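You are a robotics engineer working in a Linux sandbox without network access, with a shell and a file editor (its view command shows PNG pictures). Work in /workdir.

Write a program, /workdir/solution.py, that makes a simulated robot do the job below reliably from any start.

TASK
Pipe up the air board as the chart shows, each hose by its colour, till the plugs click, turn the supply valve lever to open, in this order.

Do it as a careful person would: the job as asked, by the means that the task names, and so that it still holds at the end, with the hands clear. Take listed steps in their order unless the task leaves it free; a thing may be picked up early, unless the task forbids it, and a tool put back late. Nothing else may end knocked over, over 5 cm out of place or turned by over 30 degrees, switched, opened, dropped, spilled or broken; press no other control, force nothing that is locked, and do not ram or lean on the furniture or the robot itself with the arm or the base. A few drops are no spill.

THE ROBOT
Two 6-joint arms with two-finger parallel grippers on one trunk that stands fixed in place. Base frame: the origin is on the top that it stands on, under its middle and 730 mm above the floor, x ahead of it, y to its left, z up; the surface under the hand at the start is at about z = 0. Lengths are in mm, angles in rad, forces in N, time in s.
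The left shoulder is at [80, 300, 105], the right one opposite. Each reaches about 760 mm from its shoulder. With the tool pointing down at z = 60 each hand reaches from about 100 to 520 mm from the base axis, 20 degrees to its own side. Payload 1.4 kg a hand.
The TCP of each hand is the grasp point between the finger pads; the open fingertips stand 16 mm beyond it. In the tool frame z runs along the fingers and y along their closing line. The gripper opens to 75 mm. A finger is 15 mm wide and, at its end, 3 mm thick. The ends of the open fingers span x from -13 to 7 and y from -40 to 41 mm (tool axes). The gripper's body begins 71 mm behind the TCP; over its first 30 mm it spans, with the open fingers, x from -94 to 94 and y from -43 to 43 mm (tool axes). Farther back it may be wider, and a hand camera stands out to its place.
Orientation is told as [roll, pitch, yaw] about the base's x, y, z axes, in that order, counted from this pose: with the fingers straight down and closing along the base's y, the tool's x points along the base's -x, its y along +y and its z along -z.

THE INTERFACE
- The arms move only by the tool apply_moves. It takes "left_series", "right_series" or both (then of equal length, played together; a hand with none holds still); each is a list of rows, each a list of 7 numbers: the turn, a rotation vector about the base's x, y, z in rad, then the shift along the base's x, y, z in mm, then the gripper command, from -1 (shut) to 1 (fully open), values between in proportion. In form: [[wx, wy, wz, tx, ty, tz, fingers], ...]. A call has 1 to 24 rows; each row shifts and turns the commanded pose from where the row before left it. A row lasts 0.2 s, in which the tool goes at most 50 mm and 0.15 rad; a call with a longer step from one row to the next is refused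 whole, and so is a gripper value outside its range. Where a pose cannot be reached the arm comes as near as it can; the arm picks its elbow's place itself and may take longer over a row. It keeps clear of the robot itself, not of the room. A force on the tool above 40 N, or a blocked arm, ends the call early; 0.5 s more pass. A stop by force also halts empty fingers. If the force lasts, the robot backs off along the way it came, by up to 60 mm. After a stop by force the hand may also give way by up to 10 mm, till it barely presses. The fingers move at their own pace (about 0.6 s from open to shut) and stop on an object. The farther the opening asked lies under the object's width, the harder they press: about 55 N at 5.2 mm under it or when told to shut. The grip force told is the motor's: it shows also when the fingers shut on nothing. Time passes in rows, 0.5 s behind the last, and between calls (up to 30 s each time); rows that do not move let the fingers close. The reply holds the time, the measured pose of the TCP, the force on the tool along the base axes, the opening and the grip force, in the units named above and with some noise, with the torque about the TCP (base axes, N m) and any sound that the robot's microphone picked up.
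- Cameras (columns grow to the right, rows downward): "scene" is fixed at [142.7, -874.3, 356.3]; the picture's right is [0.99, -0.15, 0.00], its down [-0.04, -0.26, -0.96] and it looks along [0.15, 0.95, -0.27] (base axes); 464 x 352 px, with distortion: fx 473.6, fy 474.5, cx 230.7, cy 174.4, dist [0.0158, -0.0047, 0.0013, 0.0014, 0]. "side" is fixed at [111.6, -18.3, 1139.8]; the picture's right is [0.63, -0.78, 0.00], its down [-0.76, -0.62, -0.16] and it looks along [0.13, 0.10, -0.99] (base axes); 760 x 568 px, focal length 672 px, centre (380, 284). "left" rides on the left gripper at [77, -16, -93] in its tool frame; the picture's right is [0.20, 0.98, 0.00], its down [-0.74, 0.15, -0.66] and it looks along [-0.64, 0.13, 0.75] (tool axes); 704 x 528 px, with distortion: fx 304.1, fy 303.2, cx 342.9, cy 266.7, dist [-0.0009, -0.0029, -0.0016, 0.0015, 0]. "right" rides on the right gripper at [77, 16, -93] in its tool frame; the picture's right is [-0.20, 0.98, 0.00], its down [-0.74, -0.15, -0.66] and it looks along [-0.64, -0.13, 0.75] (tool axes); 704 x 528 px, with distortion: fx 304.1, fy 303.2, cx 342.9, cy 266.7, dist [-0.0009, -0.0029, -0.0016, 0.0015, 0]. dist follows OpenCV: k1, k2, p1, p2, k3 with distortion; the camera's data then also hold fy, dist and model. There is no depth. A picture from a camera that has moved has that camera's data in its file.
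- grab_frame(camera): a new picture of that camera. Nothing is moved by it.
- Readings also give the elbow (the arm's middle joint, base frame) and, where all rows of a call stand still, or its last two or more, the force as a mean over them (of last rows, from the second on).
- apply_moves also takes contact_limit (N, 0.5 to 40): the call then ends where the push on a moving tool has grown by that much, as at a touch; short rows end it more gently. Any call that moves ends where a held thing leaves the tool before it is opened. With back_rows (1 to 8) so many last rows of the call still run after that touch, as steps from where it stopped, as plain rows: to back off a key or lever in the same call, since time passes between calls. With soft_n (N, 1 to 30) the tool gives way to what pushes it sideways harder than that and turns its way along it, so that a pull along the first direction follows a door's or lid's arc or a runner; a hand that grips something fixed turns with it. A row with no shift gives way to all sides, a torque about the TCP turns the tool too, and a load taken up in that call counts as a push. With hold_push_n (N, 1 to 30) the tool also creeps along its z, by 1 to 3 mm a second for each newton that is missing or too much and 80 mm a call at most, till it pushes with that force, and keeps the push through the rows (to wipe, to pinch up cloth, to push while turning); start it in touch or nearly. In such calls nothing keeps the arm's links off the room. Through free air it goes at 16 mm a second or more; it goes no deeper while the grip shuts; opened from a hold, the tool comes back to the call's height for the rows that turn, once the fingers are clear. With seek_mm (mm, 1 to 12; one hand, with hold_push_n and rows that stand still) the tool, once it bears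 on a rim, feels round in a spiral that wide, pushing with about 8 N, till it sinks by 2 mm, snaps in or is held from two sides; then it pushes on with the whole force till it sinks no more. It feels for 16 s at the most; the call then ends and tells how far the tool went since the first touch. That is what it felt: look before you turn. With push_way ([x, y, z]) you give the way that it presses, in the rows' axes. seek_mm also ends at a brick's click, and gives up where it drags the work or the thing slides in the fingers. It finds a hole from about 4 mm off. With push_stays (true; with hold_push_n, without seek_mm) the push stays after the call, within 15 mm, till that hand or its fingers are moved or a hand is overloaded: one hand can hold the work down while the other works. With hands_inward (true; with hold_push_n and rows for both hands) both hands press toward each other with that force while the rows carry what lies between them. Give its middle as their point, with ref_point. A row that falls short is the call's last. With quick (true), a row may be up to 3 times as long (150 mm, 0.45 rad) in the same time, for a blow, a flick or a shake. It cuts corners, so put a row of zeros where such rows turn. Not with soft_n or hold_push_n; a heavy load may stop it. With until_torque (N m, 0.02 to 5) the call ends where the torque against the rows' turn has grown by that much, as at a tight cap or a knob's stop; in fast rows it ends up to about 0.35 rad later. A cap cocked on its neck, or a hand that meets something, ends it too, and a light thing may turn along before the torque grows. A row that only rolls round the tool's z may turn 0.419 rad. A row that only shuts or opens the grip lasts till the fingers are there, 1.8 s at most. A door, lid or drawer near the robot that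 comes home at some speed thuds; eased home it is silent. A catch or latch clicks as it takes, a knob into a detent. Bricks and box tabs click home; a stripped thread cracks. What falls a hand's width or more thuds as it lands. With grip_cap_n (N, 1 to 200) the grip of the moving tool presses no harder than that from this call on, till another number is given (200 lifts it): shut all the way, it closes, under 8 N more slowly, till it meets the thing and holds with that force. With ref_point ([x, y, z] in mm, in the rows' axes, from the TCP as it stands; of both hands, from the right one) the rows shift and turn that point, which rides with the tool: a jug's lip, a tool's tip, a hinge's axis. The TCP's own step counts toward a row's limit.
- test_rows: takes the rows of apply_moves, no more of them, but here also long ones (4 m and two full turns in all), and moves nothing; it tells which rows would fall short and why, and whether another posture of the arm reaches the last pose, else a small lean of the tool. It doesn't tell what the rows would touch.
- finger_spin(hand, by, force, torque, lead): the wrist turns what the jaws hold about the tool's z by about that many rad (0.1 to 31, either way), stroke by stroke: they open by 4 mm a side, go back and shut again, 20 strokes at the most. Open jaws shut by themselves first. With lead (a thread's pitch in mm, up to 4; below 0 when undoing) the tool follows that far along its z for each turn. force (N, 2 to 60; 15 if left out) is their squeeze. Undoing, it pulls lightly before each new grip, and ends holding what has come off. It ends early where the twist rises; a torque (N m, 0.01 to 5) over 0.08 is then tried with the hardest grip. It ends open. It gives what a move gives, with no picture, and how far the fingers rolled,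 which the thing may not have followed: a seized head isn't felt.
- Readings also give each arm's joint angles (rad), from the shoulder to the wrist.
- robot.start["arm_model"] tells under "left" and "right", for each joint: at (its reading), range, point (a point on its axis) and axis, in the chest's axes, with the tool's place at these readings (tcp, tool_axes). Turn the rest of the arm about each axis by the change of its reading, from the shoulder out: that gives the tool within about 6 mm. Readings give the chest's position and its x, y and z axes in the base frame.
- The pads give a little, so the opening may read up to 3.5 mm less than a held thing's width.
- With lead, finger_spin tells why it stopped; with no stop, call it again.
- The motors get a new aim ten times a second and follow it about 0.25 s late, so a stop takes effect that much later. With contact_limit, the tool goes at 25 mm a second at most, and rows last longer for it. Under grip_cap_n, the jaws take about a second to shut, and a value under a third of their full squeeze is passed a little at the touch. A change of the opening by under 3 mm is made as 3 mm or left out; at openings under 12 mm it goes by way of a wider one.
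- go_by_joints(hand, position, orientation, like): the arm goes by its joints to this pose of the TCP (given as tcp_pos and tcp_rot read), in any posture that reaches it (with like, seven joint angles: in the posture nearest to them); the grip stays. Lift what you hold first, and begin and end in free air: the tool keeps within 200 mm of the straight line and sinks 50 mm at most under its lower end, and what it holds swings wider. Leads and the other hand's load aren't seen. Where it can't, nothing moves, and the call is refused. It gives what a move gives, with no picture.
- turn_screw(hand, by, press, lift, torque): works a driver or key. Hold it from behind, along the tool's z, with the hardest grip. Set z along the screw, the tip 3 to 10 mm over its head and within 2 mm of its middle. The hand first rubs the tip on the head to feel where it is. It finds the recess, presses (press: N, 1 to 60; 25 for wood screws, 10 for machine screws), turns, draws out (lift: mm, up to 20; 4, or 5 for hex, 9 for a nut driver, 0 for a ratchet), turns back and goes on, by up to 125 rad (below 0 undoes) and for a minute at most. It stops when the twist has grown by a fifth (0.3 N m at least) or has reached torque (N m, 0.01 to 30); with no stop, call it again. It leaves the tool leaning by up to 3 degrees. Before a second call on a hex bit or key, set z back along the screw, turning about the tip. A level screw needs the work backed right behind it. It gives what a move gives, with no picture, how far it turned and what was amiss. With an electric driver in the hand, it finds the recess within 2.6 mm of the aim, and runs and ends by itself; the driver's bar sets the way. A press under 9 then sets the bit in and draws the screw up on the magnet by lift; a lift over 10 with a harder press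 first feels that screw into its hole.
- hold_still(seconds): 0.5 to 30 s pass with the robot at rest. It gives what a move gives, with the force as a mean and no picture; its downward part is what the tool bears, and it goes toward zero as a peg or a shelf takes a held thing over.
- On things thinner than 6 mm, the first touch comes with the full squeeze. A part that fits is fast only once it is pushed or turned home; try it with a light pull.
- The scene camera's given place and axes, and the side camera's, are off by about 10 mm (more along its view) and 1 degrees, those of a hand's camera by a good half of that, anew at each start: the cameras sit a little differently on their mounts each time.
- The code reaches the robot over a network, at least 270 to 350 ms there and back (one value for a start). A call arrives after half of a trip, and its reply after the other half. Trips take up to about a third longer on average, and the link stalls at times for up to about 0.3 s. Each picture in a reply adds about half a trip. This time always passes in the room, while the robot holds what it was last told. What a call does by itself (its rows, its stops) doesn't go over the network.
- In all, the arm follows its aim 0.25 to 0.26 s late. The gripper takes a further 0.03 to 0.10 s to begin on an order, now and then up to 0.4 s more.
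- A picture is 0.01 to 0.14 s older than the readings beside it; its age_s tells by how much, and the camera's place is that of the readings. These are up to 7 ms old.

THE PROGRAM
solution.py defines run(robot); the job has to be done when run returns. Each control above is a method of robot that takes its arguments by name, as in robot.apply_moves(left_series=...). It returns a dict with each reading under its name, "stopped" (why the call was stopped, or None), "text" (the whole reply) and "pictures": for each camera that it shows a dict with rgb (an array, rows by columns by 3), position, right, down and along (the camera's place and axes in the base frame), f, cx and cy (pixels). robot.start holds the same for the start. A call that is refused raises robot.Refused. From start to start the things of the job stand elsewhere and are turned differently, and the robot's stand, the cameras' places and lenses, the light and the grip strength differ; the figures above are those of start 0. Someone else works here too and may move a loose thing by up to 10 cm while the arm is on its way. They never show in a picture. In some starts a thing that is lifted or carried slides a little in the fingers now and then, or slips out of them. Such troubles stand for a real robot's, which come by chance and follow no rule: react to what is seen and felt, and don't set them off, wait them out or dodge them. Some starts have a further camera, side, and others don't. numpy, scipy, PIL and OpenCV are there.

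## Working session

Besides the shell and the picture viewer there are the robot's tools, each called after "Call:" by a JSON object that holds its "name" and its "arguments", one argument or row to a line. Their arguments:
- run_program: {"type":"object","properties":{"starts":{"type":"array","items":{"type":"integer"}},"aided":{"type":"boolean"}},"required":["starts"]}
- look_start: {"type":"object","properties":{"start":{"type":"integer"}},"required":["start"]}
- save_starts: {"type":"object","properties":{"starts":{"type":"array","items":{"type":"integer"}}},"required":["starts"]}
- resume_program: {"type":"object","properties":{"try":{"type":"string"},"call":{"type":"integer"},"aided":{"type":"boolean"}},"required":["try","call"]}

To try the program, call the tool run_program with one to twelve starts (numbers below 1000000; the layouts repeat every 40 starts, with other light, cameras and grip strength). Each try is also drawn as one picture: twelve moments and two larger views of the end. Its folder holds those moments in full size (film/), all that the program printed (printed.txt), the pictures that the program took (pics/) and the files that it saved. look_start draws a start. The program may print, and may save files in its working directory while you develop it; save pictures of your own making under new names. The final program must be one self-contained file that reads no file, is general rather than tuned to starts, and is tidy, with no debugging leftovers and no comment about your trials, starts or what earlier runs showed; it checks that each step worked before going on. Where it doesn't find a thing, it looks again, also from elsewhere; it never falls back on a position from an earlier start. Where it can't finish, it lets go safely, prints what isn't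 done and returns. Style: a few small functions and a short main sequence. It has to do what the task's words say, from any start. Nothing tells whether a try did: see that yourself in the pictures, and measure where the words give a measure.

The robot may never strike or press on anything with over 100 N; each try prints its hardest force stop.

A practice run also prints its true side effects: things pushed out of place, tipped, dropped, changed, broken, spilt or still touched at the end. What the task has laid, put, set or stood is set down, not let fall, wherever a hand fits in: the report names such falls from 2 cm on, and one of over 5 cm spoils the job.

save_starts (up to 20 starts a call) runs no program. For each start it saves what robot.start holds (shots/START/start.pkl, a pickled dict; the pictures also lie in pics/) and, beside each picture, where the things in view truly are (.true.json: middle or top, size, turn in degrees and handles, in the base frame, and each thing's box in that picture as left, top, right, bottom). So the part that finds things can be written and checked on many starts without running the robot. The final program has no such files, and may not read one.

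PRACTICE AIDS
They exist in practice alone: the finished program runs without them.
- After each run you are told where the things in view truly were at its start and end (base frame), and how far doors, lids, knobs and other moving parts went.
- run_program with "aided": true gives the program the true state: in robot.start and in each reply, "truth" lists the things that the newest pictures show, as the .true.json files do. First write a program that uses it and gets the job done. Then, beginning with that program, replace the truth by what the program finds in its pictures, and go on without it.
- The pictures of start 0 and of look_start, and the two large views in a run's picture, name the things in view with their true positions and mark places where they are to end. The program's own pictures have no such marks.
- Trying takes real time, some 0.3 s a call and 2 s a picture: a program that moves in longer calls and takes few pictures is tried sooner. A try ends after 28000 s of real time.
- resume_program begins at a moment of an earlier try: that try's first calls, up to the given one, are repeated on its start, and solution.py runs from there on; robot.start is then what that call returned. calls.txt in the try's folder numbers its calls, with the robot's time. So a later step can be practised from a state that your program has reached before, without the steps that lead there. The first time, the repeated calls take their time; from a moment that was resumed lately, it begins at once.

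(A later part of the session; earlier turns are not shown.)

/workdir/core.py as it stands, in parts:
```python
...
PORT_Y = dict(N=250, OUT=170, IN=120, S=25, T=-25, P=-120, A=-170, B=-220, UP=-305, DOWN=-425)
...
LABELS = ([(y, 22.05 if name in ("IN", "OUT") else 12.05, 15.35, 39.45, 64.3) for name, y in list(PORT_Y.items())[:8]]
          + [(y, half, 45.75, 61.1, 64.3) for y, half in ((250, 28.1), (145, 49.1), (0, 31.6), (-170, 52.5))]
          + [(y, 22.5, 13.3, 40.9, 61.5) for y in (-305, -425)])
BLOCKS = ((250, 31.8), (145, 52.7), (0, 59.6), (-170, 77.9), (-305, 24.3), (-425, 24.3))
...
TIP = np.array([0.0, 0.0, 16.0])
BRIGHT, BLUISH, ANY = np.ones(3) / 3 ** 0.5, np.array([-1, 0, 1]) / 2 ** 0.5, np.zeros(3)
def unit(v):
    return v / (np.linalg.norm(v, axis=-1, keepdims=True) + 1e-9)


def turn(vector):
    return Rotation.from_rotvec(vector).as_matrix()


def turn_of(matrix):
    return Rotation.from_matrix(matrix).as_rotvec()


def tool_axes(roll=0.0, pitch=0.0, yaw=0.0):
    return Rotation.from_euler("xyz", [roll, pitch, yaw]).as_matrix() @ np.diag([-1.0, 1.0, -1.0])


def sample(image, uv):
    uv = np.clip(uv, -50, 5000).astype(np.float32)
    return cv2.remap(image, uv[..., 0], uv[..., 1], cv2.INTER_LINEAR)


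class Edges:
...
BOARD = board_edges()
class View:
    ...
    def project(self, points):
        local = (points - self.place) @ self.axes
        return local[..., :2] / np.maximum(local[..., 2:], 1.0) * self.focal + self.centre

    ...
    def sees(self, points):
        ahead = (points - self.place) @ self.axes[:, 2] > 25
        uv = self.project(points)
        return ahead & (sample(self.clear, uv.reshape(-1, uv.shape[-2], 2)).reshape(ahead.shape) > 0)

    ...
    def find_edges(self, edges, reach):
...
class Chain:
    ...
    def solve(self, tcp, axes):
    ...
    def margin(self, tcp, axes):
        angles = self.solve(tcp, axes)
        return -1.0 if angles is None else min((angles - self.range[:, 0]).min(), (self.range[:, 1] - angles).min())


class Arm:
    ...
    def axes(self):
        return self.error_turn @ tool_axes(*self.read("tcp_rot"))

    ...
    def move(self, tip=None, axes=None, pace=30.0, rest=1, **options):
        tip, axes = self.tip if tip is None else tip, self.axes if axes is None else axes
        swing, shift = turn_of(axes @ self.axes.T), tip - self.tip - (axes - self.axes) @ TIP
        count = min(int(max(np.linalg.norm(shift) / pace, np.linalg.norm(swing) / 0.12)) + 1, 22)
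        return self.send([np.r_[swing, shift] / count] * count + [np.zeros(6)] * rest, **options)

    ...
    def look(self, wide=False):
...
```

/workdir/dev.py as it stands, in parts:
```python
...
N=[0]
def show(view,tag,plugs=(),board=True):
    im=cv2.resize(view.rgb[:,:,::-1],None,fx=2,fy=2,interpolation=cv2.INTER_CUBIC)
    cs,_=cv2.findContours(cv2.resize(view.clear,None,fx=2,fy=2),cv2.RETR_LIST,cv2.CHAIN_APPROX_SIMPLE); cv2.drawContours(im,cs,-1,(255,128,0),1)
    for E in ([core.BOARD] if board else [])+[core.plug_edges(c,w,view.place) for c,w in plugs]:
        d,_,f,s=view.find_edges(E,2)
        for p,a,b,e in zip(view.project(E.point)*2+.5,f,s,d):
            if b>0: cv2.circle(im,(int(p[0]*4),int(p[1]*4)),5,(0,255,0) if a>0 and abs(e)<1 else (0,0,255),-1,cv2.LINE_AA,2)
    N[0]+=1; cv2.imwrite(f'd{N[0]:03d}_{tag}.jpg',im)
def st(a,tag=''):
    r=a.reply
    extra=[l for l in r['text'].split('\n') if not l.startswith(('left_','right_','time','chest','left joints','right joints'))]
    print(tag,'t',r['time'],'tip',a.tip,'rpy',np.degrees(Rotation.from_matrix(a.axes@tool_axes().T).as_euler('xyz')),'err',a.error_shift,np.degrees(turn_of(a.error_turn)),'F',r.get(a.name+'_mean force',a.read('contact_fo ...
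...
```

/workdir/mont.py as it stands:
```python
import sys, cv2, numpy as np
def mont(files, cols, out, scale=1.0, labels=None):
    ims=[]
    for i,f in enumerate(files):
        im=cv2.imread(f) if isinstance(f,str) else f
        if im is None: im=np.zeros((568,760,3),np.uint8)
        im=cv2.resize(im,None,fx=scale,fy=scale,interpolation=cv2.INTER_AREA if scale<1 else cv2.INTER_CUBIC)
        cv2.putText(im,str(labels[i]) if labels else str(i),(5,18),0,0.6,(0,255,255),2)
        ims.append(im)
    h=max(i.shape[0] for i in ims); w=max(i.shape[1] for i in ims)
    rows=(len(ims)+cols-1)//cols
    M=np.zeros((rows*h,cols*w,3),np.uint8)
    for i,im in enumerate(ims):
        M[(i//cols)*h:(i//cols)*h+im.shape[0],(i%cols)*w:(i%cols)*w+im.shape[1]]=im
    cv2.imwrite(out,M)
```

Call:
{"name": "run_program", "arguments": {
  "starts": [0],
  "aided": true
}}

```text
start 0: the program ran to its end; ended at 31 s after 24 calls; force stops 0; side effects: air white hose a is still touched; picture: runs/012_start0/film.png
truly, at the start (base frame, mm): yellow air hose middle [176.0, 254.0, 5.0]; yellow hose plug middle [288.0, 287.0, 7.0], turned -98.0 degrees; yellow hose plug middle [263.0, 182.0, 7.0], turned -103.0 degrees; white air hose middle [279.0, 204.0, 4.0]; white hose plug middle [374.0, 265.0, 7.0], turned -84.0 degrees; white hose plug middle [385.0, 166.0, 7.0], turned -83.0 degrees; green air hose middle [267.0, 16.0, 4.0]; green hose plug middle [361.0, 76.0, 7.0], turned -85.0 degrees; green hose plug middle [373.0, -24.0, 7.0], turned -84.0 degrees; blue air hose middle [186.0, 4.0, 8.0]; blue hose plug middle [294.0, -2.0, 7.0], turned -120.0 degrees; blue hose plug middle [258.0, -82.0, 7.0], turned -115.0 degrees; red air hose middle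 [244.0, -99.0, 4.0]; red hose plug middle [356.0, -116.0, 7.0], turned -125.0 degrees; red hose plug middle [299.0, -198.0, 7.0], turned -125.0 degrees; supply valve lever middle [516.0, 83.0, 81.0], turned to 0.0 degrees (shut 0.0, open 90.0)
truly, at the end (base frame, mm): yellow air hose middle [200.0, 281.0, 6.0]; yellow hose plug middle [291.0, 320.0, 7.0], turned -91.0 degrees; yellow hose plug middle [296.0, 302.0, 7.0], turned -54.0 degrees; white air hose middle [315.0, 308.0, 18.0]; white hose plug middle [419.0, 380.0, 45.0], turned -90.0 degrees; white hose plug middle [397.0, 198.0, 7.0], turned -119.0 degrees; green air hose middle [267.0, 16.0, 4.0]; green hose plug middle [361.0, 76.0, 7.0], turned -85.0 degrees; green hose plug middle [373.0, -24.0, 7.0], turned -84.0 degrees; blue air hose middle [186.0, 4.0, 8.0]; blue hose plug middle [294.0, -2.0, 7.0], turned -120.0 degrees; blue hose plug middle [258.0, -82.0, 7.0], turned -115.0 degrees; red air hose middle [244.0, -99.0, 4.0]; red hose plug middle [356.0, -116.0, 7.0], turned -125.0 degrees; red hose plug middle [299.0, -198.0, 7.0], turned -125.0 degrees; supply valve lever middle [516.0, 83.0, 81.0], turned to 0.0 degrees (shut 0.0, open 90.0)
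truly, parts that move: supply valve lever turns from 0 (shut) to 90 (open) degrees: 0 at the start, 0 to 0 on the way, 0 at the end
5  0.   -4.23] [-0.96 -0.    0.29]
lift t 18.7 tip [-74.19 135.6   35.14] rpy [  0.23 -15.99   6.08] err [-2.71 -0.4  -0.81] [-0.74  0.2  -0.89] F [-0.5  0.1 -1.9] w 11.9 55.0 
pre t 18.7 tip [-74.16 136.29  34.96] rpy [  0.28 -15.85   6.32] err [-2.68  0.29 -0.98] [-0.71  0.34 -0.64] F [-0.5  0.1 -1.9] w 11.9 55.0 
    hand [-4.81 -0.05 -4.33] [-0.96 -0.01  0.27] 0.85 stem tip [-43.37 139.39  40.49] way [0.99 0.1  0.  ] [115. 123.]
pre t 22.3 tip [-35.99 246.83  45.76] rpy [  0.16 -17.44   1.15] err [-2.37 -1.66 -0.78] [-1.1  -0.05 -0.68] F [-2.7 -1.3 -0.5] w 11.9 54.6 
    hand [-5.31 -0.01 -3.72] [-0.96 -0.01  0.26] 0.79 stem tip [ -4.57 247.21  51.9 ] way [1.   0.01 0.04] [154. 177.]
pre t 24.3 tip [-37.34 249.64  39.77] rpy [ -0.01 -15.31   0.43] err [-2.16 -1.85 -0.7 ] [-1.17 -0.02 -0.7 ] F [-2.4 -1.2 -0.8] w 11.9 55.1 
    hand [-4.98 -0.05 -4.09] [-0.96 -0.01  0.27] 0.81 stem tip [ -6.12 249.62  44.86] way [ 1.   -0.   -0.01] [162. 169.]
in t 26.8 tip [-29.33 251.46  40.53] rpy [ -0.42 -13.92   0.45] err [-2.98 -0.64 -0.54] [-1.29 -0.01 -0.56] F [-4.6 -0.7 -1.2] w 11.9 55.1 
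    hand [-4.89 -0.03 -4.22] [-0.96 -0.01  0.27] 0.83 stem tip [  1.89 251.46  44.91] way [ 1.   -0.   -0.03] [152. 165.]
time: 30.2
left_tcp_pos: [410.1, 379.8, 56.5]
left_tcp_rot: [0.005, -0.286, 0.01]
left_contact_force: [-0.9, -0.3, -3.2]
left_torque: [0.01, 0.06, -0.04]
left_width: 11.9
left_finger_force: 55.3
left_joint angles: [-0.225, 0.262, 0.0, 1.791, 0.806, 1.517, -0.206]
left_elbow: [147.0, 319.8, 359.9]
right_tcp_pos: [398.7, -295.8, 125.4]
right_tcp_rot: [0.007, 0.028, 0.005]
right_contact_force: [0.9, 0.4, 0.2]
right_torque: [-0.02, 0.05, 0.01]
right_width: 75.1
right_finger_force: 0.0
right_joint angles: [0.009, 0.464, 0.0, 1.255, 1.452, 1.564, 0.003]
right_elbow: [198.0, -299.0, 341.0]
left joints allow a turn about the tool's z of: [1.92, -2.269]
chest position: [0.2, 0.1, 105.1]
chest axes: [[1.0, -0.0003, 0.0], [0.0003, 1.0, 0.0], [0.0, 0.0, 1.0]]
heard: snap
stops so far: 1
stopped in row 10 (left hand): the arm was blocked; the commanded pose is now the measured one
pulse t 30.2 tip [-15.57 250.17  39.88] rpy [ -0.93 -16.61   0.44] err [-2.18  0.25 -1.27] [-1.17 -0.23 -0.48] F [-0.9 -0.3 -3.2] w 11.9 55.3 ['heard: snap', 'stops so far: 1', 'stopped in row 10 (left hand): the arm was blocked; the commanded pose is now the measured one']
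    hand [-5.01  0.   -3.89] [-0.96 -0.01  0.27] 0.73 stem tip [ 15.62 250.18  45.54] way [ 1.   -0.    0.02] [137. 155.]
```

```bash
cd /workdir && cat > t_k.py <<'E'
from dev import *
s=pickle.load(open('shots/0/start.pkl','rb'))
c=Chain(s['arm_model']['left'],np.array(s['chest position']))
for z in (160,200,240,280):
  print('tcp z',z,' columns x=170..320')
  for y in (0,60,120,180,240,300):
    row=[]
    for x in (170,200,230,260,290,320):
        ok=[p for p in np.arange(0.4,-0.91,-0.05) if c.margin(np.array([x,y,z],float),tool_axes(0,p,0))>0.05]
        row.append('%5.2f..%4.1f'%(ok[0],ok[-1]) if ok else '     -     ')
    print(y,'\t',*row)
E
python t_k.py; ls shots/*/pics/000_side.png | wc -l
```

```text
tcp z 160  columns x=170..320
0 	 -0.05..-0.9 -0.05..-0.9 -0.10..-0.9 -0.15..-0.9 -0.20..-0.9 -0.20..-0.9
60 	  0.05..-0.9  0.00..-0.9  0.00..-0.9 -0.05..-0.9 -0.05..-0.9 -0.10..-0.9
120 	  0.05..-0.9  0.05..-0.9  0.00..-0.9  0.00..-0.9  0.00..-0.9 -0.05..-0.9
180 	 -0.05..-0.9  0.00..-0.9  0.00..-0.9  0.00..-0.9  0.00..-0.9  0.00..-0.9
240 	 -0.15..-0.8 -0.05..-0.9  0.00..-0.9  0.00..-0.9  0.00..-0.9  0.00..-0.9
300 	 -0.20..-0.9 -0.05..-0.9  0.00..-0.9  0.00..-0.9  0.00..-0.9  0.00..-0.9
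tcp z 200  columns x=170..320
0 	 -0.65..-0.9 -0.45..-0.9 -0.40..-0.9 -0.40..-0.9 -0.40..-0.9 -0.40..-0.9
60 	 -0.45..-0.9 -0.35..-0.9 -0.30..-0.9 -0.30..-0.9 -0.30..-0.9 -0.30..-0.9
120 	 -0.45..-0.8 -0.30..-0.9 -0.25..-0.9 -0.20..-0.9 -0.20..-0.9 -0.25..-0.9
180 	      -      -0.30..-0.9 -0.25..-0.9 -0.20..-0.9 -0.20..-0.9 -0.20..-0.9
240 	 -0.50..-0.6 -0.30..-0.9 -0.25..-0.9 -0.20..-0.9 -0.20..-0.9 -0.20..-0.9
300 	 -0.45..-0.9 -0.30..-0.9 -0.25..-0.9 -0.20..-0.9 -0.20..-0.9 -0.15..-0.9
tcp z 240  columns x=170..320
0 	      -           -      -0.75..-0.9 -0.65..-0.9 -0.60..-0.9 -0.60..-0.9
60 	      -      -0.85..-0.9 -0.60..-0.9 -0.55..-0.9 -0.50..-0.9 -0.50..-0.9
120 	      -      -0.75..-0.9 -0.50..-0.9 -0.45..-0.9 -0.40..-0.9 -0.40..-0.9
180 	      -      -0.70..-0.9 -0.50..-0.9 -0.40..-0.9 -0.40..-0.9 -0.35..-0.9
240 	      -      -0.55..-0.9 -0.45..-0.9 -0.40..-0.9 -0.35..-0.9 -0.35..-0.9
300 	 -0.65..-0.9 -0.55..-0.9 -0.45..-0.9 -0.40..-0.9 -0.35..-0.9 -0.35..-0.9
tcp z 280  columns x=170..320
0 	      -           -           -      -0.90..-0.9 -0.80..-0.9 -0.80..-0.9
60 	      -           -           -      -0.75..-0.9 -0.70..-0.9 -0.65..-0.9
120 	      -           -      -0.85..-0.9 -0.70..-0.9 -0.60..-0.9 -0.60..-0.9
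180 	      -           -      -0.75..-0.9 -0.60..-0.9 -0.55..-0.9 -0.55..-0.9
240 	      -           -      -0.65..-0.9 -0.55..-0.9 -0.55..-0.9 -0.50..-0.9
300 	 -0.80..-0.9 -0.70..-0.9 -0.60..-0.9 -0.55..-0.9 -0.50..-0.9 -0.50..-0.9
40
```

```bash
cd /workdir && cat > solution.py <<'E'
import sys; sys.path.insert(0,'/workdir')
from dev import *
def run(robot):
    log=[]
    for name,s in (('left',1),('right',-1)):
        a=Arm(robot,name,np.zeros(3))
        for p,pitch in (([310,370,135],-.1),([310,130,135],-.12),([220,130,135],-.05),([220,370,135],-.1)):
            r=a.move(np.array(p,float)*[1,s,1],tool_axes(0,pitch,0),pace=40); st(a,name)
            f=robot.grab_frame(camera=name)
            log.append((name,{k:v for k,v in r.items() if k!='truth'},f['pictures'][name]))
    pickle.dump((robot.start,log),open('log.pkl','wb'))
    a=Arm(robot,'left',np.zeros(3)); a.reply=r
    for p,pitch,yaw in (([200,300,2],-.3,0),([200,300,2],0,0),([160,300,2],0,0),([160,0,2],-.3,0),([130,0,2],-.3,0)):
        R=tool_axes(0,pitch,yaw); swing, shift = turn_of(R @ a.axes.T), p - a.tip - (R - a.axes) @ TIP
        t=robot.test_rows(left_series=[[*swing,*shift,1]]); print(p,pitch,{k:v for k,v in t.items() if k!='truth'})
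E
```

```text
(no output)
```

Call:
{"name": "run_program", "arguments": {
  "starts": [1],
  "aided": true
}}

```text
start 1: the program ran to its end; ended at 23 s after 21 calls; force stops 0; side effects: none; picture: runs/013_start1/film.png
truly, at the start (base frame, mm): yellow air hose middle [206.0, 357.0, 4.0]; yellow hose plug middle [296.0, 424.0, 7.0], turned -80.0 degrees; yellow hose plug middle [314.0, 326.0, 7.0], turned -80.0 degrees; white air hose middle [201.0, 128.0, 4.0]; white hose plug middle [309.0, 167.0, 7.0], turned -94.0 degrees; white hose plug middle [296.0, 82.0, 7.0], turned -87.0 degrees; green air hose middle [254.0, 101.0, 6.0]; green hose plug middle [361.0, 90.0, 7.0], turned -122.0 degrees; green hose plug middle [326.0, 18.0, 7.0], turned -113.0 degrees; blue air hose middle [276.0, -72.0, 4.0]; blue hose plug middle [374.0, -16.0, 7.0], turned -87.0 degrees; blue hose plug middle [380.0, -116.0, 7.0], turned -87.0 degrees; red air hose middle [170.0, -286.0, 4.0]; red hose plug middle [268.0, -231.0, 7.0], turned -87.0 degrees; red hose plug middle [273.0, -331.0, 7.0], turned -87.0 degrees; supply valve lever middle [516.0, 83.0, 81.0], turned to 0.0 degrees (shut 0.0, open 90.0)
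truly, at the end (base frame, mm): yellow air hose middle [206.0, 357.0, 4.0]; yellow hose plug middle [296.0, 424.0, 7.0], turned -80.0 degrees; yellow hose plug middle [314.0, 326.0, 7.0], turned -80.0 degrees; white air hose middle [201.0, 128.0, 4.0]; white hose plug middle [309.0, 167.0, 7.0], turned -94.0 degrees; white hose plug middle [296.0, 82.0, 7.0], turned -87.0 degrees; green air hose middle [254.0, 101.0, 6.0]; green hose plug middle [361.0, 90.0, 7.0], turned -122.0 degrees; green hose plug middle [326.0, 18.0, 7.0], turned -113.0 degrees; blue air hose middle [276.0, -72.0, 4.0]; blue hose plug middle [374.0, -16.0, 7.0], turned -87.0 degrees; blue hose plug middle [380.0, -116.0, 7.0], turned -87.0 degrees; red air hose middle [170.0, -286.0, 4.0]; red hose plug middle [268.0, -231.0, 7.0], turned -87.0 degrees; red hose plug middle [273.0, -331.0, 7.0], turned -87.0 degrees; supply valve lever middle [516.0, 83.0, 81.0], turned to 0.0 degrees (shut 0.0, open 90.0)
truly, parts that move: supply valve lever turns from 0 (shut) to 90 (open) degrees: 0 at the start, 0 to 0 on the way, 0 at the end
l turned by [0.349, 0.367, 0.105] rad about the base axes)", 'left hand would fall short': "row 1 (row 1: the arm would meet the robot's body; short by 79.0 mm and 0.105 rad; no clear posture reaches the last pose from here; it does with the tool turned by [0.349, 0.367, 0.105] rad about the base axes)", 'pictures': {}}
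[200, 300, 2] 0 {'stopped': None, 'text': "left hand would fall short: row 1 (row 1: the arm would meet the robot's body; short by 59.0 mm and 0.035 rad; no clear posture reaches the last pose from here; it does with the tool turned by [0.0, 0.262, 0.0] rad about the base axes)", 'left hand would fall short': "row 1 (row 1: the arm would meet the robot's body; short by 59.0 mm and 0.035 rad; no clear posture reaches the last pose from here; it does with the tool turned by [0.0, 0.262, 0.0] rad about the base axes)", 'pictures': {}}
[160, 300, 2] 0 {'stopped': None, 'text': "left hand would fall short: row 1 (row 1: the arm would meet the robot's body; short by 78.0 mm and 0.035 rad; no clear posture reaches the last pose from here; it does with the tool turned by [0.367, 0.367, 0.0] rad about the base axes)", 'left hand would fall short': "row 1 (row 1: the arm would meet the robot's body; short by 78.0 mm and 0.035 rad; no clear posture reaches the last pose from here; it does with the tool turned by [0.367, 0.367, 0.0] rad about the base axes)", 'pictures': {}}
[160, 0, 2] -0.3 {'stopped': None, 'text': "left hand would fall short: row 1 (row 1: the arm would meet the robot's body; short by 11.0 mm and 0.0 rad; no clear posture reaches the last pose from here; it does with the tool turned by [-0.175, 0.192, -0.052] rad about the base axes)", 'left hand would fall short': "row 1 (row 1: the arm would meet the robot's body; short by 11.0 mm and 0.0 rad; no clear posture reaches the last pose from here; it does with the tool turned by [-0.175, 0.192, -0.052] rad about the base axes)", 'pictures': {}}
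[130, 0, 2] -0.3 {'stopped': None, 'text': "left hand would fall short: row 1 (row 1: the arm would meet the robot's body; short by 44.0 mm and 0.017 rad; no clear posture reaches the last pose from here; it does with the tool turned by [-0.175, 0.192, -0.052] rad about the base axes)", 'left hand would fall short': "row 1 (row 1: the arm would meet the robot's body; short by 44.0 mm and 0.017 rad; no clear posture reaches the last pose from here; it does with the tool turned by [-0.175, 0.192, -0.052] rad about the base axes)", 'pictures': {}}
```

```bash
cd /workdir && head -8 runs/013_start1/printed.txt | cut -c1-150; python - <<'E'
import pickle,cv2
from mont import *
s,L=pickle.load(open('runs/013_start1/log.pkl','rb'))
mont([p['rgb'][:,:,::-1] for _,_,p in L],4,'v/a.png',0.62)
E
```

```text
left t 1.7 tip [311.   370.24 135.37] rpy [ 0.52 -5.39  0.  ] err [0. 0. 0.] [0. 0. 0.] F [2.8 0.2 1.8] w 75.0 0.0 
left t 4.7 tip [307.23 131.02 135.43] rpy [-1.03 -7.28  0.11] err [0. 0. 0.] [0. 0. 0.] F [-2.8  2.  -1.8] w 75.0 0.1 
left t 6.9 tip [225.34 128.06 133.23] rpy [ 0.57 -3.38 -0.29] err [0. 0. 0.] [0. 0. 0.] F [ 2.  -1.1  1.2] w 75.0 0.1 
left t 9.9 tip [211.86 369.79 134.05] rpy [ 0.29 -4.53  0.4 ] err [0. 0. 0.] [0. 0. 0.] F [-0.5 -1.6 -1.5] w 75.0 0.0 
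right t 12.1 tip [ 312.03 -370.52  133.27] rpy [-0.4  -5.5  -0.11] err [0. 0. 0.] [0. 0. 0.] F [2.1 0.5 1.5] w 75.0 0.1 
right t 15.1 tip [ 303.98 -129.19  135.52] rpy [ 0.69 -7.1   0.4 ] err [0. 0. 0.] [0. 0. 0.] F [-1.7 -2.4 -0.5] w 75.0 0.1 
right t 17.2 tip [ 229.24 -128.55  134.03] rpy [-0.17 -3.72  0.11] err [0. 0. 0.] [0. 0. 0.] F [2.2 1.  1. ] w 75.0 0.1 
right t 20.2 tip [ 210.27 -372.38  134.74] rpy [-0.23 -4.18 -0.63] err [0. 0. 0.] [0. 0. 0.] F [-0.9  0.8 -1.7] w 75.0 0.2 
```

View /workdir/v/a.png

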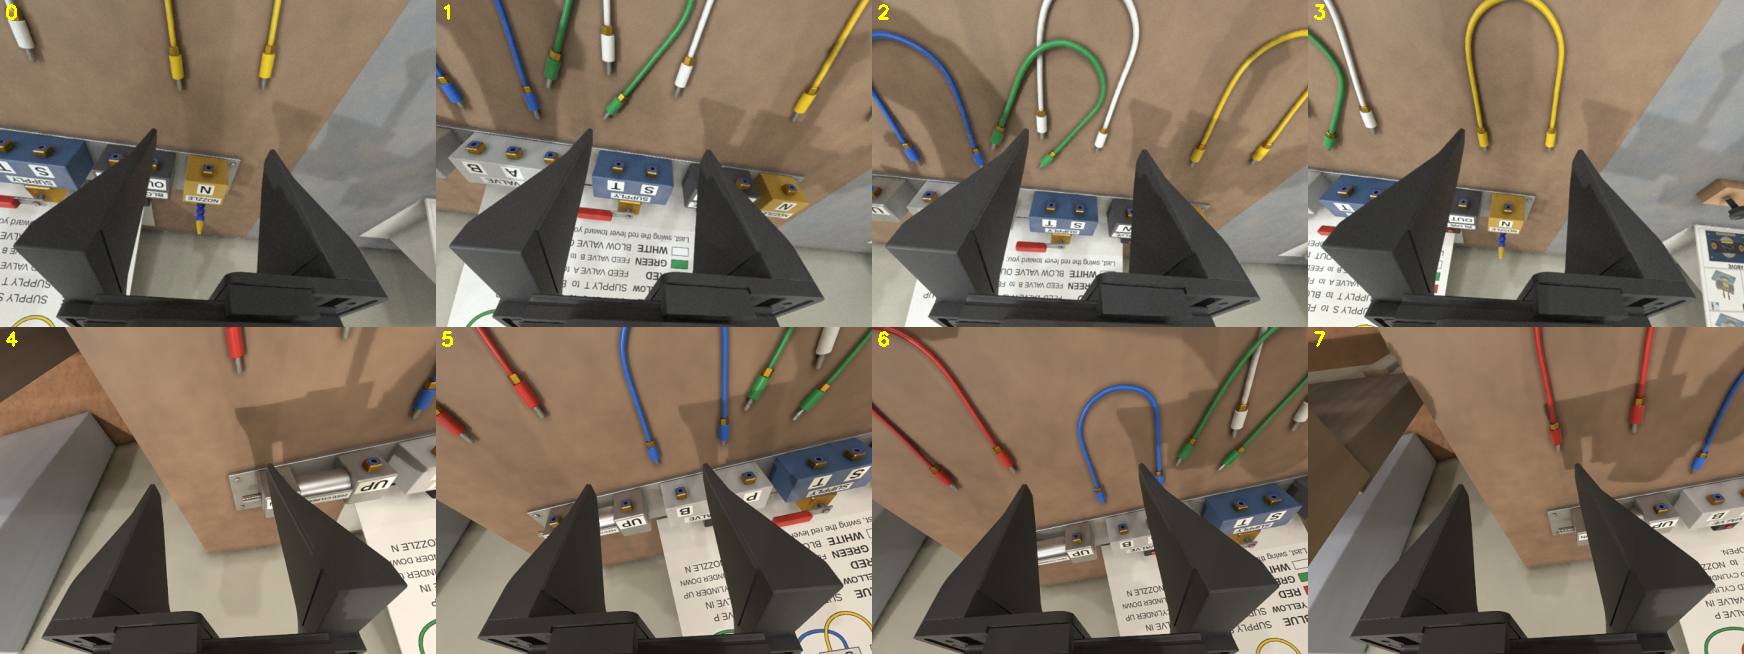

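```bash
cd /workdir && cat > t_col.py <<'E'
from dev import *
import json
out=[]
for n in range(40):
    s=pickle.load(open(f'shots/{n}/start.pkl','rb'))
    T=json.load(open(f'shots/{n}/pics/000_side.true.json'))['things']
    y0=[t for c in ('side','scene','left') for t in json.load(open(f'shots/{n}/pics/000_{c}.true.json'))['things'] if 'pivot' in t][0]['pivot'][1]
    org=np.array([428,y0,0.])
    for name in ('left','right'):
        class R:
            start=s
            def grab_frame(self,camera): return s
        a=Arm(R(),name,org); v=a.look(True)
        ok=np.abs(a.error_shift).sum()>0
        wide=v.project(BOARD.point+BOARD.inward*1.8); use=v.sees(BOARD.point)&(BOARD.weight==1)
        white=np.percentile(sample(v.image,wide[use][None])[0],70,axis=0)
        table=np.median(v.image[20:120,250:450].reshape(-1,3),0)
        rec=dict(n=n,name=name,white=white,table=table,ok=ok,score=v.score,err=(a.error_shift,np.degrees(turn_of(a.error_turn))),plugs=[])
        for t in T:
            if 'plug' in t['name']:
                y=np.radians(t['yaw']+90); w=np.array([np.cos(y),np.sin(y),0]); c=np.array(t['centre'])-org-4*w
                P=np.array([c+s_*w+k*np.cross(Z,w) for s_ in (-5,0,5) for k in (-3,0,3)]+[c-16*w,c+21*w])
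                if v.sees(P).all():
                    col=sample(v.image,v.project(P)[None])[0]
                    rec['plugs'].append((t['name'].split()[0],np.median(col[:9],0),col[9],col[10]))
        out.append(rec)
        print(n,name[0],int(ok),np.round(v.score),'err',np.round(rec['err'][0]),np.round(rec['err'][1],1),'white',np.round(white),'table',np.round(table)) if n%3==0 or not ok else 0
pickle.dump(out,open('col.pkl','wb'))
import matplotlib
E
python t_col.py 2>&1 | sed 's/  */ /g'
```

```text
0 l 1 [236. 252.] err [ 6. 0. -1.] [-1.2 -0.1 -0.4] white [204. 199. 188.] table [133. 107. 86.]
0 r 1 [ 80. 129.] err [ 0. -2. 9.] [ 0. -1.8 -1.9] white [146. 140. 127.] table [106. 85. 67.]
3 l 1 [203. 212.] err [-4. -1. -4.] [-1. 3.9 0.2] white [204. 201. 198.] table [150. 123. 101.]
3 r 1 [ 85. 127.] err [7. 2. 2.] [ 0.6 -0.7 1. ] white [168. 175. 170.] table [138. 121. 105.]
6 l 1 [244. 257.] err [-6. -3. -2.] [0.4 2.2 0.8] white [227. 231. 216.] table [139. 121. 99.]
6 r 1 [35. 54.] err [ 6. 0. -3.] [ 1.1 0.7 -3.5] white [212. 206. 182.] table [160. 133. 105.]
9 l 1 [211. 220.] err [1. 2. 2.] [ 0.5 -3.2 1.1] white [221. 210. 198.] table [152. 121. 93.]
9 r 1 [ 75. 103.] err [ 9. 1. -1.] [-1. 1.1 -1. ] white [253. 252. 247.] table [182. 148. 117.]
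12 l 1 [254. 268.] err [-3. 1. 2.] [ 2.1 -0.4 -0.9] white [207. 203. 191.] table [134. 112. 91.]
12 r 1 [53. 85.] err [ 1. 2. -1.] [-0.8 1. 2.6] white [217. 215. 198.] table [152. 128. 102.]
15 l 1 [212. 224.] err [ 1. -2. -7.] [ 0.3 -2. 1. ] white [242. 234. 220.] table [166. 133. 108.]
15 r 1 [ 99. 131.] err [ 3. -1. 3.] [ 1.7 -4. -1.4] white [212. 211. 197.] table [148. 122. 100.]
18 l 1 [269. 281.] err [-3. -1. 1.] [ 1.8 -2. 0.9] white [233. 228. 211.] table [153. 125. 94.]
18 r 1 [62. 95.] err [ 9. -1. -0.] [ 0. -2.3 -0.8] white [232. 225. 196.] table [182. 148. 113.]
21 l 1 [238. 263.] err [ 2. -9. 6.] [-3.7 -0.3 2.5] white [219. 219. 217.] table [146. 121. 98.]
21 r 1 [ 87. 127.] err [-2. -4. 3.] [-1. -0. 2.2] white [189. 180. 161.] table [145. 116. 91.]
24 l 1 [228. 241.] err [-5. -2. 8.] [0.4 0.3 1.6] white [253. 253. 241.] table [171. 145. 111.]
24 r 1 [104. 152.] err [-4. 7. 1.] [ 1.6 -0.9 3. ] white [224. 214. 189.] table [178. 146. 115.]
27 l 1 [227. 243.] err [ 2. -1. 6.] [ 0.7 -4.1 0.5] white [201. 198. 188.] table [140. 116. 92.]
27 r 1 [ 71. 130.] err [-7. -0. 8.] [-0.4 1.5 0.7] white [199. 194. 180.] table [142. 115. 91.]
29 r 0 [ 36. 103.] err [0. 0. 0.] [0. 0. 0.] white [182. 176. 167.] table [192. 154. 124.]
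30 l 1 [197. 202.] err [-4. 3. -1.] [ 1.3 1.2 -1.1] white [213. 215. 209.] table [150. 129. 107.]
30 r 1 [ 62. 103.] err [ 3. 2. -4.] [-1.1 2.4 0.4] white [199. 192. 175.] table [164. 134. 107.]
33 l 1 [185. 205.] err [ 7. 2. -8.] [0.8 1.4 2. ] white [200. 204. 197.] table [140. 121. 102.]
33 r 1 [ 74. 141.] err [-6. 0. 6.] [-0.3 1.5 3.7] white [164. 208. 225.] table [131. 143. 140.]
36 l 1 [242. 261.] err [ 3. -6. -2.] [-0.2 2.1 -1.8] white [229. 234. 226.] table [154. 131. 105.]
36 r 1 [63. 93.] err [1. 2. 3.] [ 0.7 1.2 -1.1] white [187. 187. 172.] table [139. 119. 96.]
39 l 1 [210. 229.] err [10. -4. -3.] [-0.2 -2. -0.7] white [252. 252. 244.] table [175. 147. 117.]
39 r 1 [ 90. 123.] err [ 4. -0. 4.] [-0.2 0.4 1.2] white [222. 220. 204.] table [160. 134. 111.]
Traceback (most recent call last):
 File "/workdir/t_col.py", line 29, in <module>
 import matplotlib
ModuleNotFoundError: No module named 'matplotlib'
```

```bash
cd /workdir && cat > t_col2.py <<'E'
from dev import *
out=pickle.load(open('col.pkl','rb'))
from collections import defaultdict
D=defaultdict(list)
for r in out:
    if not r['ok']: continue
    w=r['white']/r['white'].mean(); t=r['table']/w
    f=lambda c:(c/w)/t.mean()
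    D['table'].append(f(r['table']))
    for k,c,nut,stem in r['plugs']:
        D[k].append(f(c)); D['nut'].append(f(nut)); D['stem'].append(f(stem))
for k,v in D.items():
    v=np.array(v); hsv=cv2.cvtColor(v[None].astype(np.float32),cv2.COLOR_RGB2HSV)[0]
    hsv[:,0]=(hsv[:,0]+60)%360-60
    print(k,len(v),'rgb',np.median(v,0),'H',np.percentile(hsv[:,0],[2,50,98]),'S',np.percentile(hsv[:,1],[2,50,98]),'V',np.percentile(hsv[:,2],[2,50,98]))
print([ (r['n'],r['name'][0],np.round(r['white']/r['white'][1],2)) for r in out if abs(r['white'][0]/r['white'][2]-1.07)>0.12 or abs(r['white'][1]*2/(r['white'][0]+r['white'][2])-1.02)>0.05])
E
python t_col2.py; python - <<'E'
import sys; sys.path.insert(0,'/workdir')
import os; os.chdir('/workdir/v')
from dev import *
from mont import mont
ims=[]
for n,y0 in ((33,130),(29,130),(6,230),(31,30)):
    s=pickle.load(open(f'/workdir/shots/{n}/start.pkl','rb'))
    class R:
        start=s
        def grab_frame(self,camera): return s
    a=Arm(R(),'right',np.array([428,y0,0.])); v=a.look(True); show(v,'x'); ims.append(cv2.imread(f'd{N[0]:03d}_x.jpg')[150:750,300:])
mont(ims,2,'a.png',0.75)
E
```

```text
table 79 rgb [1.17 0.99 0.84] H [21.85 26.16 30.84] S [0.24 0.28 0.33] V [1.15 1.17 1.21]
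white 22 rgb [1.83 1.81 1.78] H [  2.19  67.95 281.46] S [0.   0.02 0.05] V [1.68 1.84 2.  ]
nut 116 rgb [1.31 1.02 0.37] H [33.95 41.64 60.38] S [0.3  0.72 0.79] V [0.87 1.31 1.96]
stem 116 rgb [1.03 1.01 0.96] H [-19.03  44.3  258.49] S [0.01 0.04 0.14] V [0.81 1.03 1.83]
blue 14 rgb [0.42 0.79 1.53] H [218.93 220.77 221.86] S [0.67 0.71 0.75] V [1.02 1.53 1.77]
yellow 35 rgb [1.77 1.58 0.49] H [47.12 49.8  58.44] S [0.53 0.73 0.81] V [1.52 1.77 1.96]
green 12 rgb [0.55 1.13 0.67] H [128.09 132.81 136.55] S [0.49 0.54 0.56] V [1.06 1.13 1.27]
red 33 rgb [1.51 0.53 0.5 ] H [0.93 2.31 5.28] S [0.59 0.67 0.71] V [1.37 1.51 1.62]
[(5, 'l', array([1.08, 1.  , 0.86], dtype=float32)), (5, 'r', array([1.04, 1.  , 0.87], dtype=float32)), (11, 'r', array([1.06, 1.  , 0.89], dtype=float32)), (20, 'r', array([1.06, 1.  , 0.88], dtype=float32)), (33, 'r', array([0.79, 1.  , 1.08], dtype=float32))]
```

View /workdir/v/a.png

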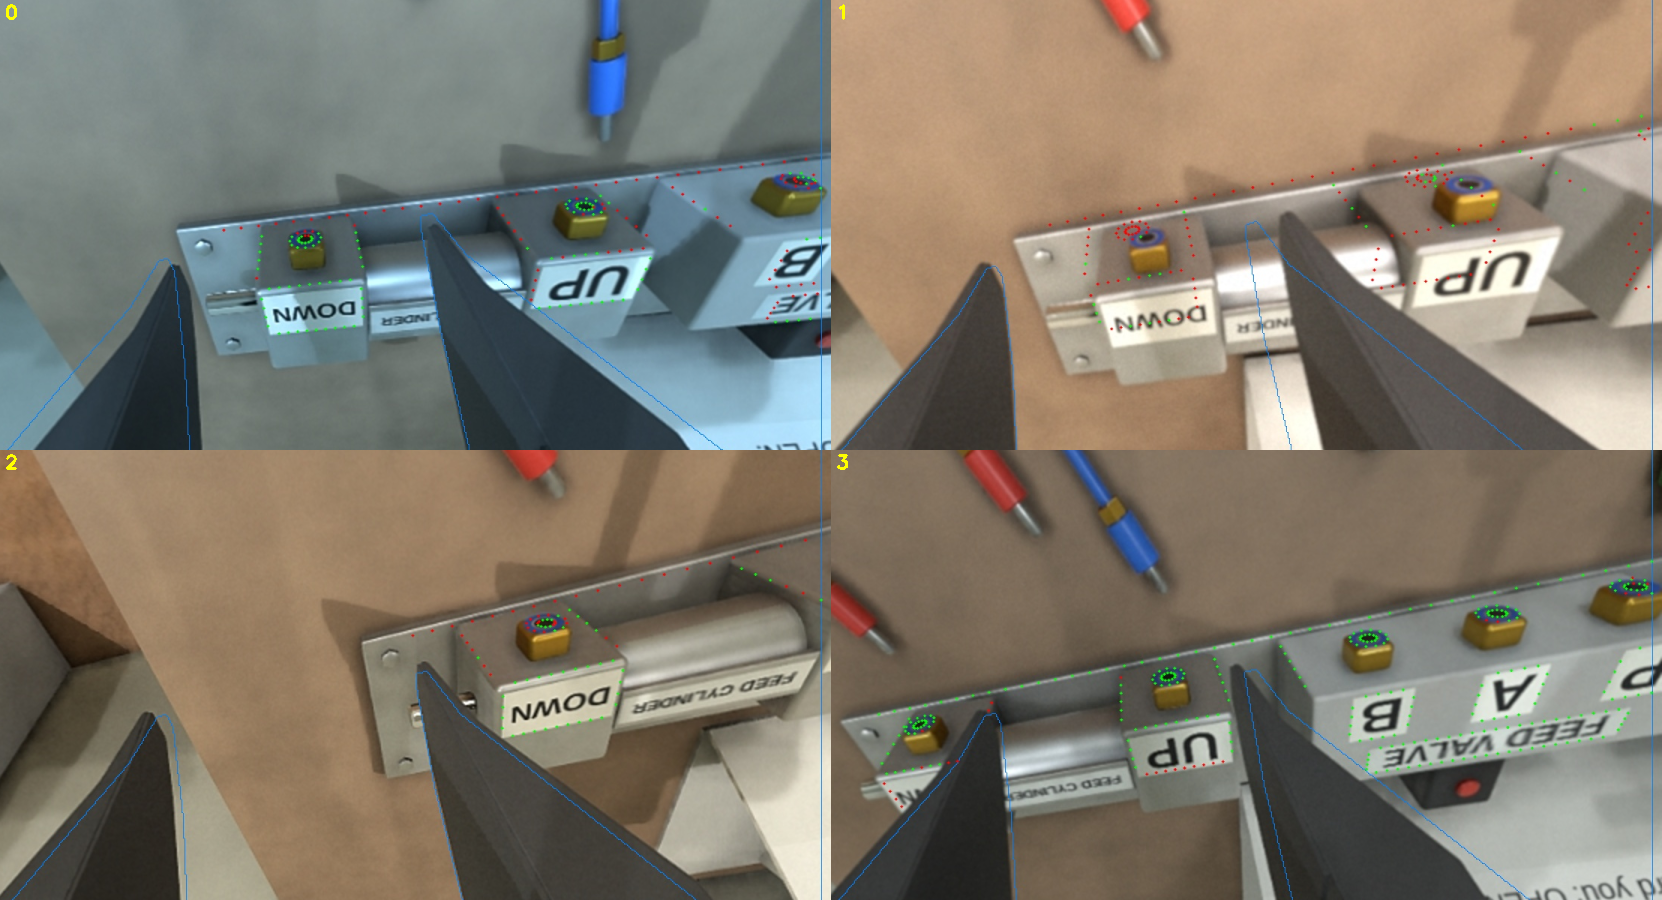

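```bash
cd /workdir && cat > ba5.py <<'E'
from dev import *
import json
P=dict(half=22.5,front=13.3,back=40.9,z=61.5,yU=-305,yD=-425,px=0.,pz=45.,bh=24.3,bx=13.2,ch=36.,cf=40.,cb=56.,cz=61.5,cy=-365.,ex=11.5,ez=6.9,e0=-480.,e1=295.)
if len(sys.argv)>1: pass
def model(p):
    items=[]
    def line(a,b,inward,signal,count,weight=1.0,ridge=False):
        a,b=np.array(a,float),np.array(b,float)
        items.extend((a+(b-a)*(i+1)/(count+1),unit(b-a),inward,signal,weight,ridge) for i in range(count))
    ports=[(0,y,45) for y in list(PORT_Y.values())[:8]]+[(p['px'],p[k],p['pz']) for k in('yU','yD')]
    for c in ports:
        for radius,signal in ((7.05,BLUISH),(3.13,-BRIGHT)):
            for angle in np.arange(12)*np.pi/6:
                out=np.cos(angle)*Y+np.sin(angle)*Z
                items.append((np.array(c)+radius*out,np.cross(X,out),-out,signal,0.7,False))
    for y,half,front,back,z,n in [(*l,int(l[1]/2.5)) for l in LABELS[:12]]+[(p[k],p['half'],p['front'],p['back'],p['z'],9) for k in('yU','yD')]:
        for x,side in ((front,1),(back,-1)):
            line((x,y-half,z),(x,y+half,z),side*X,BRIGHT,n)
            line((front,y-side*half,z),(back,y-side*half,z),side*Y,BRIGHT,4)
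    for y,half,x in [(*b,13.2) for b in BLOCKS[:4]]+[(p[k],p['bh'],p['bx']) for k in('yU','yD')]:
        for side in (1,-1): line((x,y-side*half,8),(x,y-side*half,60),side*Y,ANY,6,0.3)
    line((p['ex'],-480,p['ez']),(p['ex'],295,p['ez']),X,BRIGHT,80,0.3,True)
    return Edges(items)
import sys
V=[]
def add(s,name,org):
    class R:
        start=s
        def grab_frame(self,camera): return s
    a=Arm(R(),name,org); v=a.look(True)
    if v.score[0]>70 and v.score[0]>.55*v.score[1]: V.append(v)
for n in range(40):
    s=pickle.load(open(f'shots/{n}/start.pkl','rb'))
    y0=[t for c in ('side','scene','left') for t in json.load(open(f'shots/{n}/pics/000_{c}.true.json'))['things'] if 'pivot' in t][0]['pivot'][1]
    add(s,'right',np.array([428,y0,0.]))
s,L=pickle.load(open('runs/013_start1/log.pkl','rb'))
for name,r,p in L: add({**s,**r,'pictures':{name:p}},name,np.array([428,130,0.]))
print(len(V)); pickle.dump(V,open('V3.pkl','wb'))
keys=['half','front','back','z','yU','yD','px','pz','bh','bx','ex','ez']
for reach in (6,6,5,4,3,3,2,2,2):
    E=model(P); dP=[(model({**P,k:P[k]+1}).point-E.point) for k in keys]
    H=np.eye(len(keys))*1.0; g=np.zeros(len(keys)); keep=[]; tot=[]
    for v in V:
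        shift,pull,found,seen=v.find_edges(E,reach)
        A=np.c_[np.cross(pull,E.point-v.place),-pull]; B=np.array([(pull*d).sum(1) for d in dP]).T
        w=found/(1+(shift/(reach/3))**2)**2
        AA=A.T@(A*w[:,None])+np.diag([100]*3+[.005]*3); AB=A.T@(B*w[:,None]); Ai=np.linalg.inv(AA)
        H+=B.T@(B*w[:,None])-AB.T@Ai@AB; g+=B.T@(w*shift)-AB.T@Ai@A.T@(w*shift); keep.append((Ai,AB,A.T@(w*shift))); tot.append(found[np.abs(shift)<.8].sum()/seen.sum())
    d=np.linalg.solve(H,g)
    for k,x in zip(keys,d): P[k]+=x
    for v,(Ai,AB,b) in zip(V,keep):
        st_=Ai@(b-AB@d); v.axes,v.place=turn(st_[:3])@v.axes,v.place+st_[3:]
    print(reach,np.percentile(tot,[10,50,90]),{k:round(float(P[k]),1) for k in keys})
core.BOARD=model(P)
import os; os.chdir('v'); from mont import mont
ims=[]
for v in (V[1],V[7],V[-3],V[-4]): show(v,'x'); ims.append(cv2.imread(f'd{N[0]:03d}_x.jpg')[200:800,200:])
mont(ims,2,'a.png',0.75)
E
python ba5.py
```

```text
Traceback (most recent call last):
  File "/workdir/ba5.py", line 4, in <module>
    if len(sys.argv)>1: pass
           ^^^
NameError: name 'sys' is not defined. Did you forget to import 'sys'?
```

View /workdir/v/a.png

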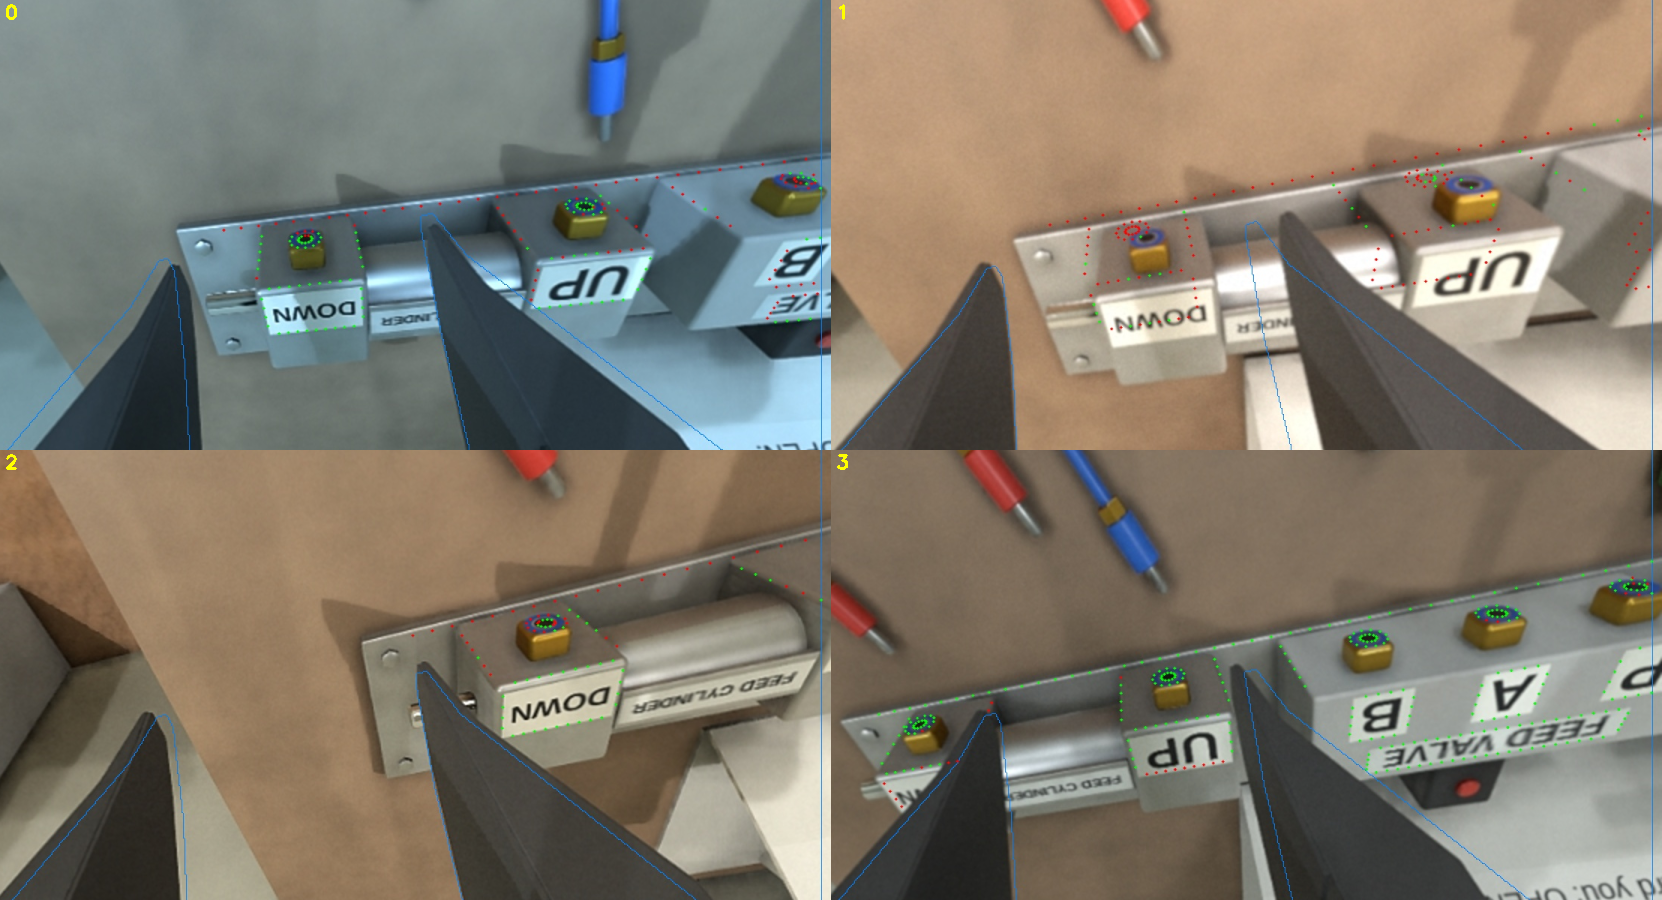

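```bash
cd /workdir && sed -i '/^if len(sys.argv)/d' ba5.py && python ba5.py
```

```text
35
6 [0.67 0.74 0.85] {'half': 22.4, 'front': 12.0, 'back': 40.5, 'z': 62.9, 'yU': -304.7, 'yD': -424.6, 'px': -0.0, 'pz': 44.9, 'bh': 24.5, 'bx': 13.9, 'ex': 11.5, 'ez': 6.8}
6 [0.76 0.88 0.91] {'half': 22.1, 'front': 11.0, 'back': 39.4, 'z': 64.2, 'yU': -304.7, 'yD': -424.6, 'px': 0.0, 'pz': 44.9, 'bh': 24.6, 'bx': 14.1, 'ex': 11.5, 'ez': 6.8}
5 [0.86 0.94 0.97] {'half': 22.1, 'front': 10.7, 'back': 39.1, 'z': 64.5, 'yU': -304.8, 'yD': -424.5, 'px': -0.1, 'pz': 45.1, 'bh': 24.6, 'bx': 14.0, 'ex': 11.5, 'ez': 6.7}
4 [0.86 0.95 0.97] {'half': 22.1, 'front': 10.6, 'back': 39.0, 'z': 64.6, 'yU': -304.9, 'yD': -424.5, 'px': -0.2, 'pz': 45.1, 'bh': 24.6, 'bx': 13.9, 'ex': 11.5, 'ez': 6.7}
3 [0.86 0.95 0.97] {'half': 22.1, 'front': 10.6, 'back': 39.0, 'z': 64.7, 'yU': -304.9, 'yD': -424.6, 'px': -0.2, 'pz': 45.2, 'bh': 24.6, 'bx': 13.9, 'ex': 11.5, 'ez': 6.7}
3 [0.86 0.95 0.97] {'half': 22.1, 'front': 10.6, 'back': 39.0, 'z': 64.7, 'yU': -304.9, 'yD': -424.6, 'px': -0.2, 'pz': 45.2, 'bh': 24.6, 'bx': 13.9, 'ex': 11.5, 'ez': 6.7}
2 [0.86 0.94 0.97] {'half': 22.1, 'front': 10.6, 'back': 39.0, 'z': 64.7, 'yU': -304.9, 'yD': -424.6, 'px': -0.2, 'pz': 45.2, 'bh': 24.6, 'bx': 13.9, 'ex': 11.5, 'ez': 6.7}
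2 [0.86 0.94 0.97] {'half': 22.1, 'front': 10.6, 'back': 39.0, 'z': 64.7, 'yU': -304.9, 'yD': -424.6, 'px': -0.2, 'pz': 45.2, 'bh': 24.7, 'bx': 14.0, 'ex': 11.5, 'ez': 6.7}
2 [0.86 0.94 0.97] {'half': 22.1, 'front': 10.6, 'back': 39.0, 'z': 64.7, 'yU': -304.9, 'yD': -424.6, 'px': -0.2, 'pz': 45.2, 'bh': 24.7, 'bx': 14.0, 'ex': 11.5, 'ez': 6.7}
```

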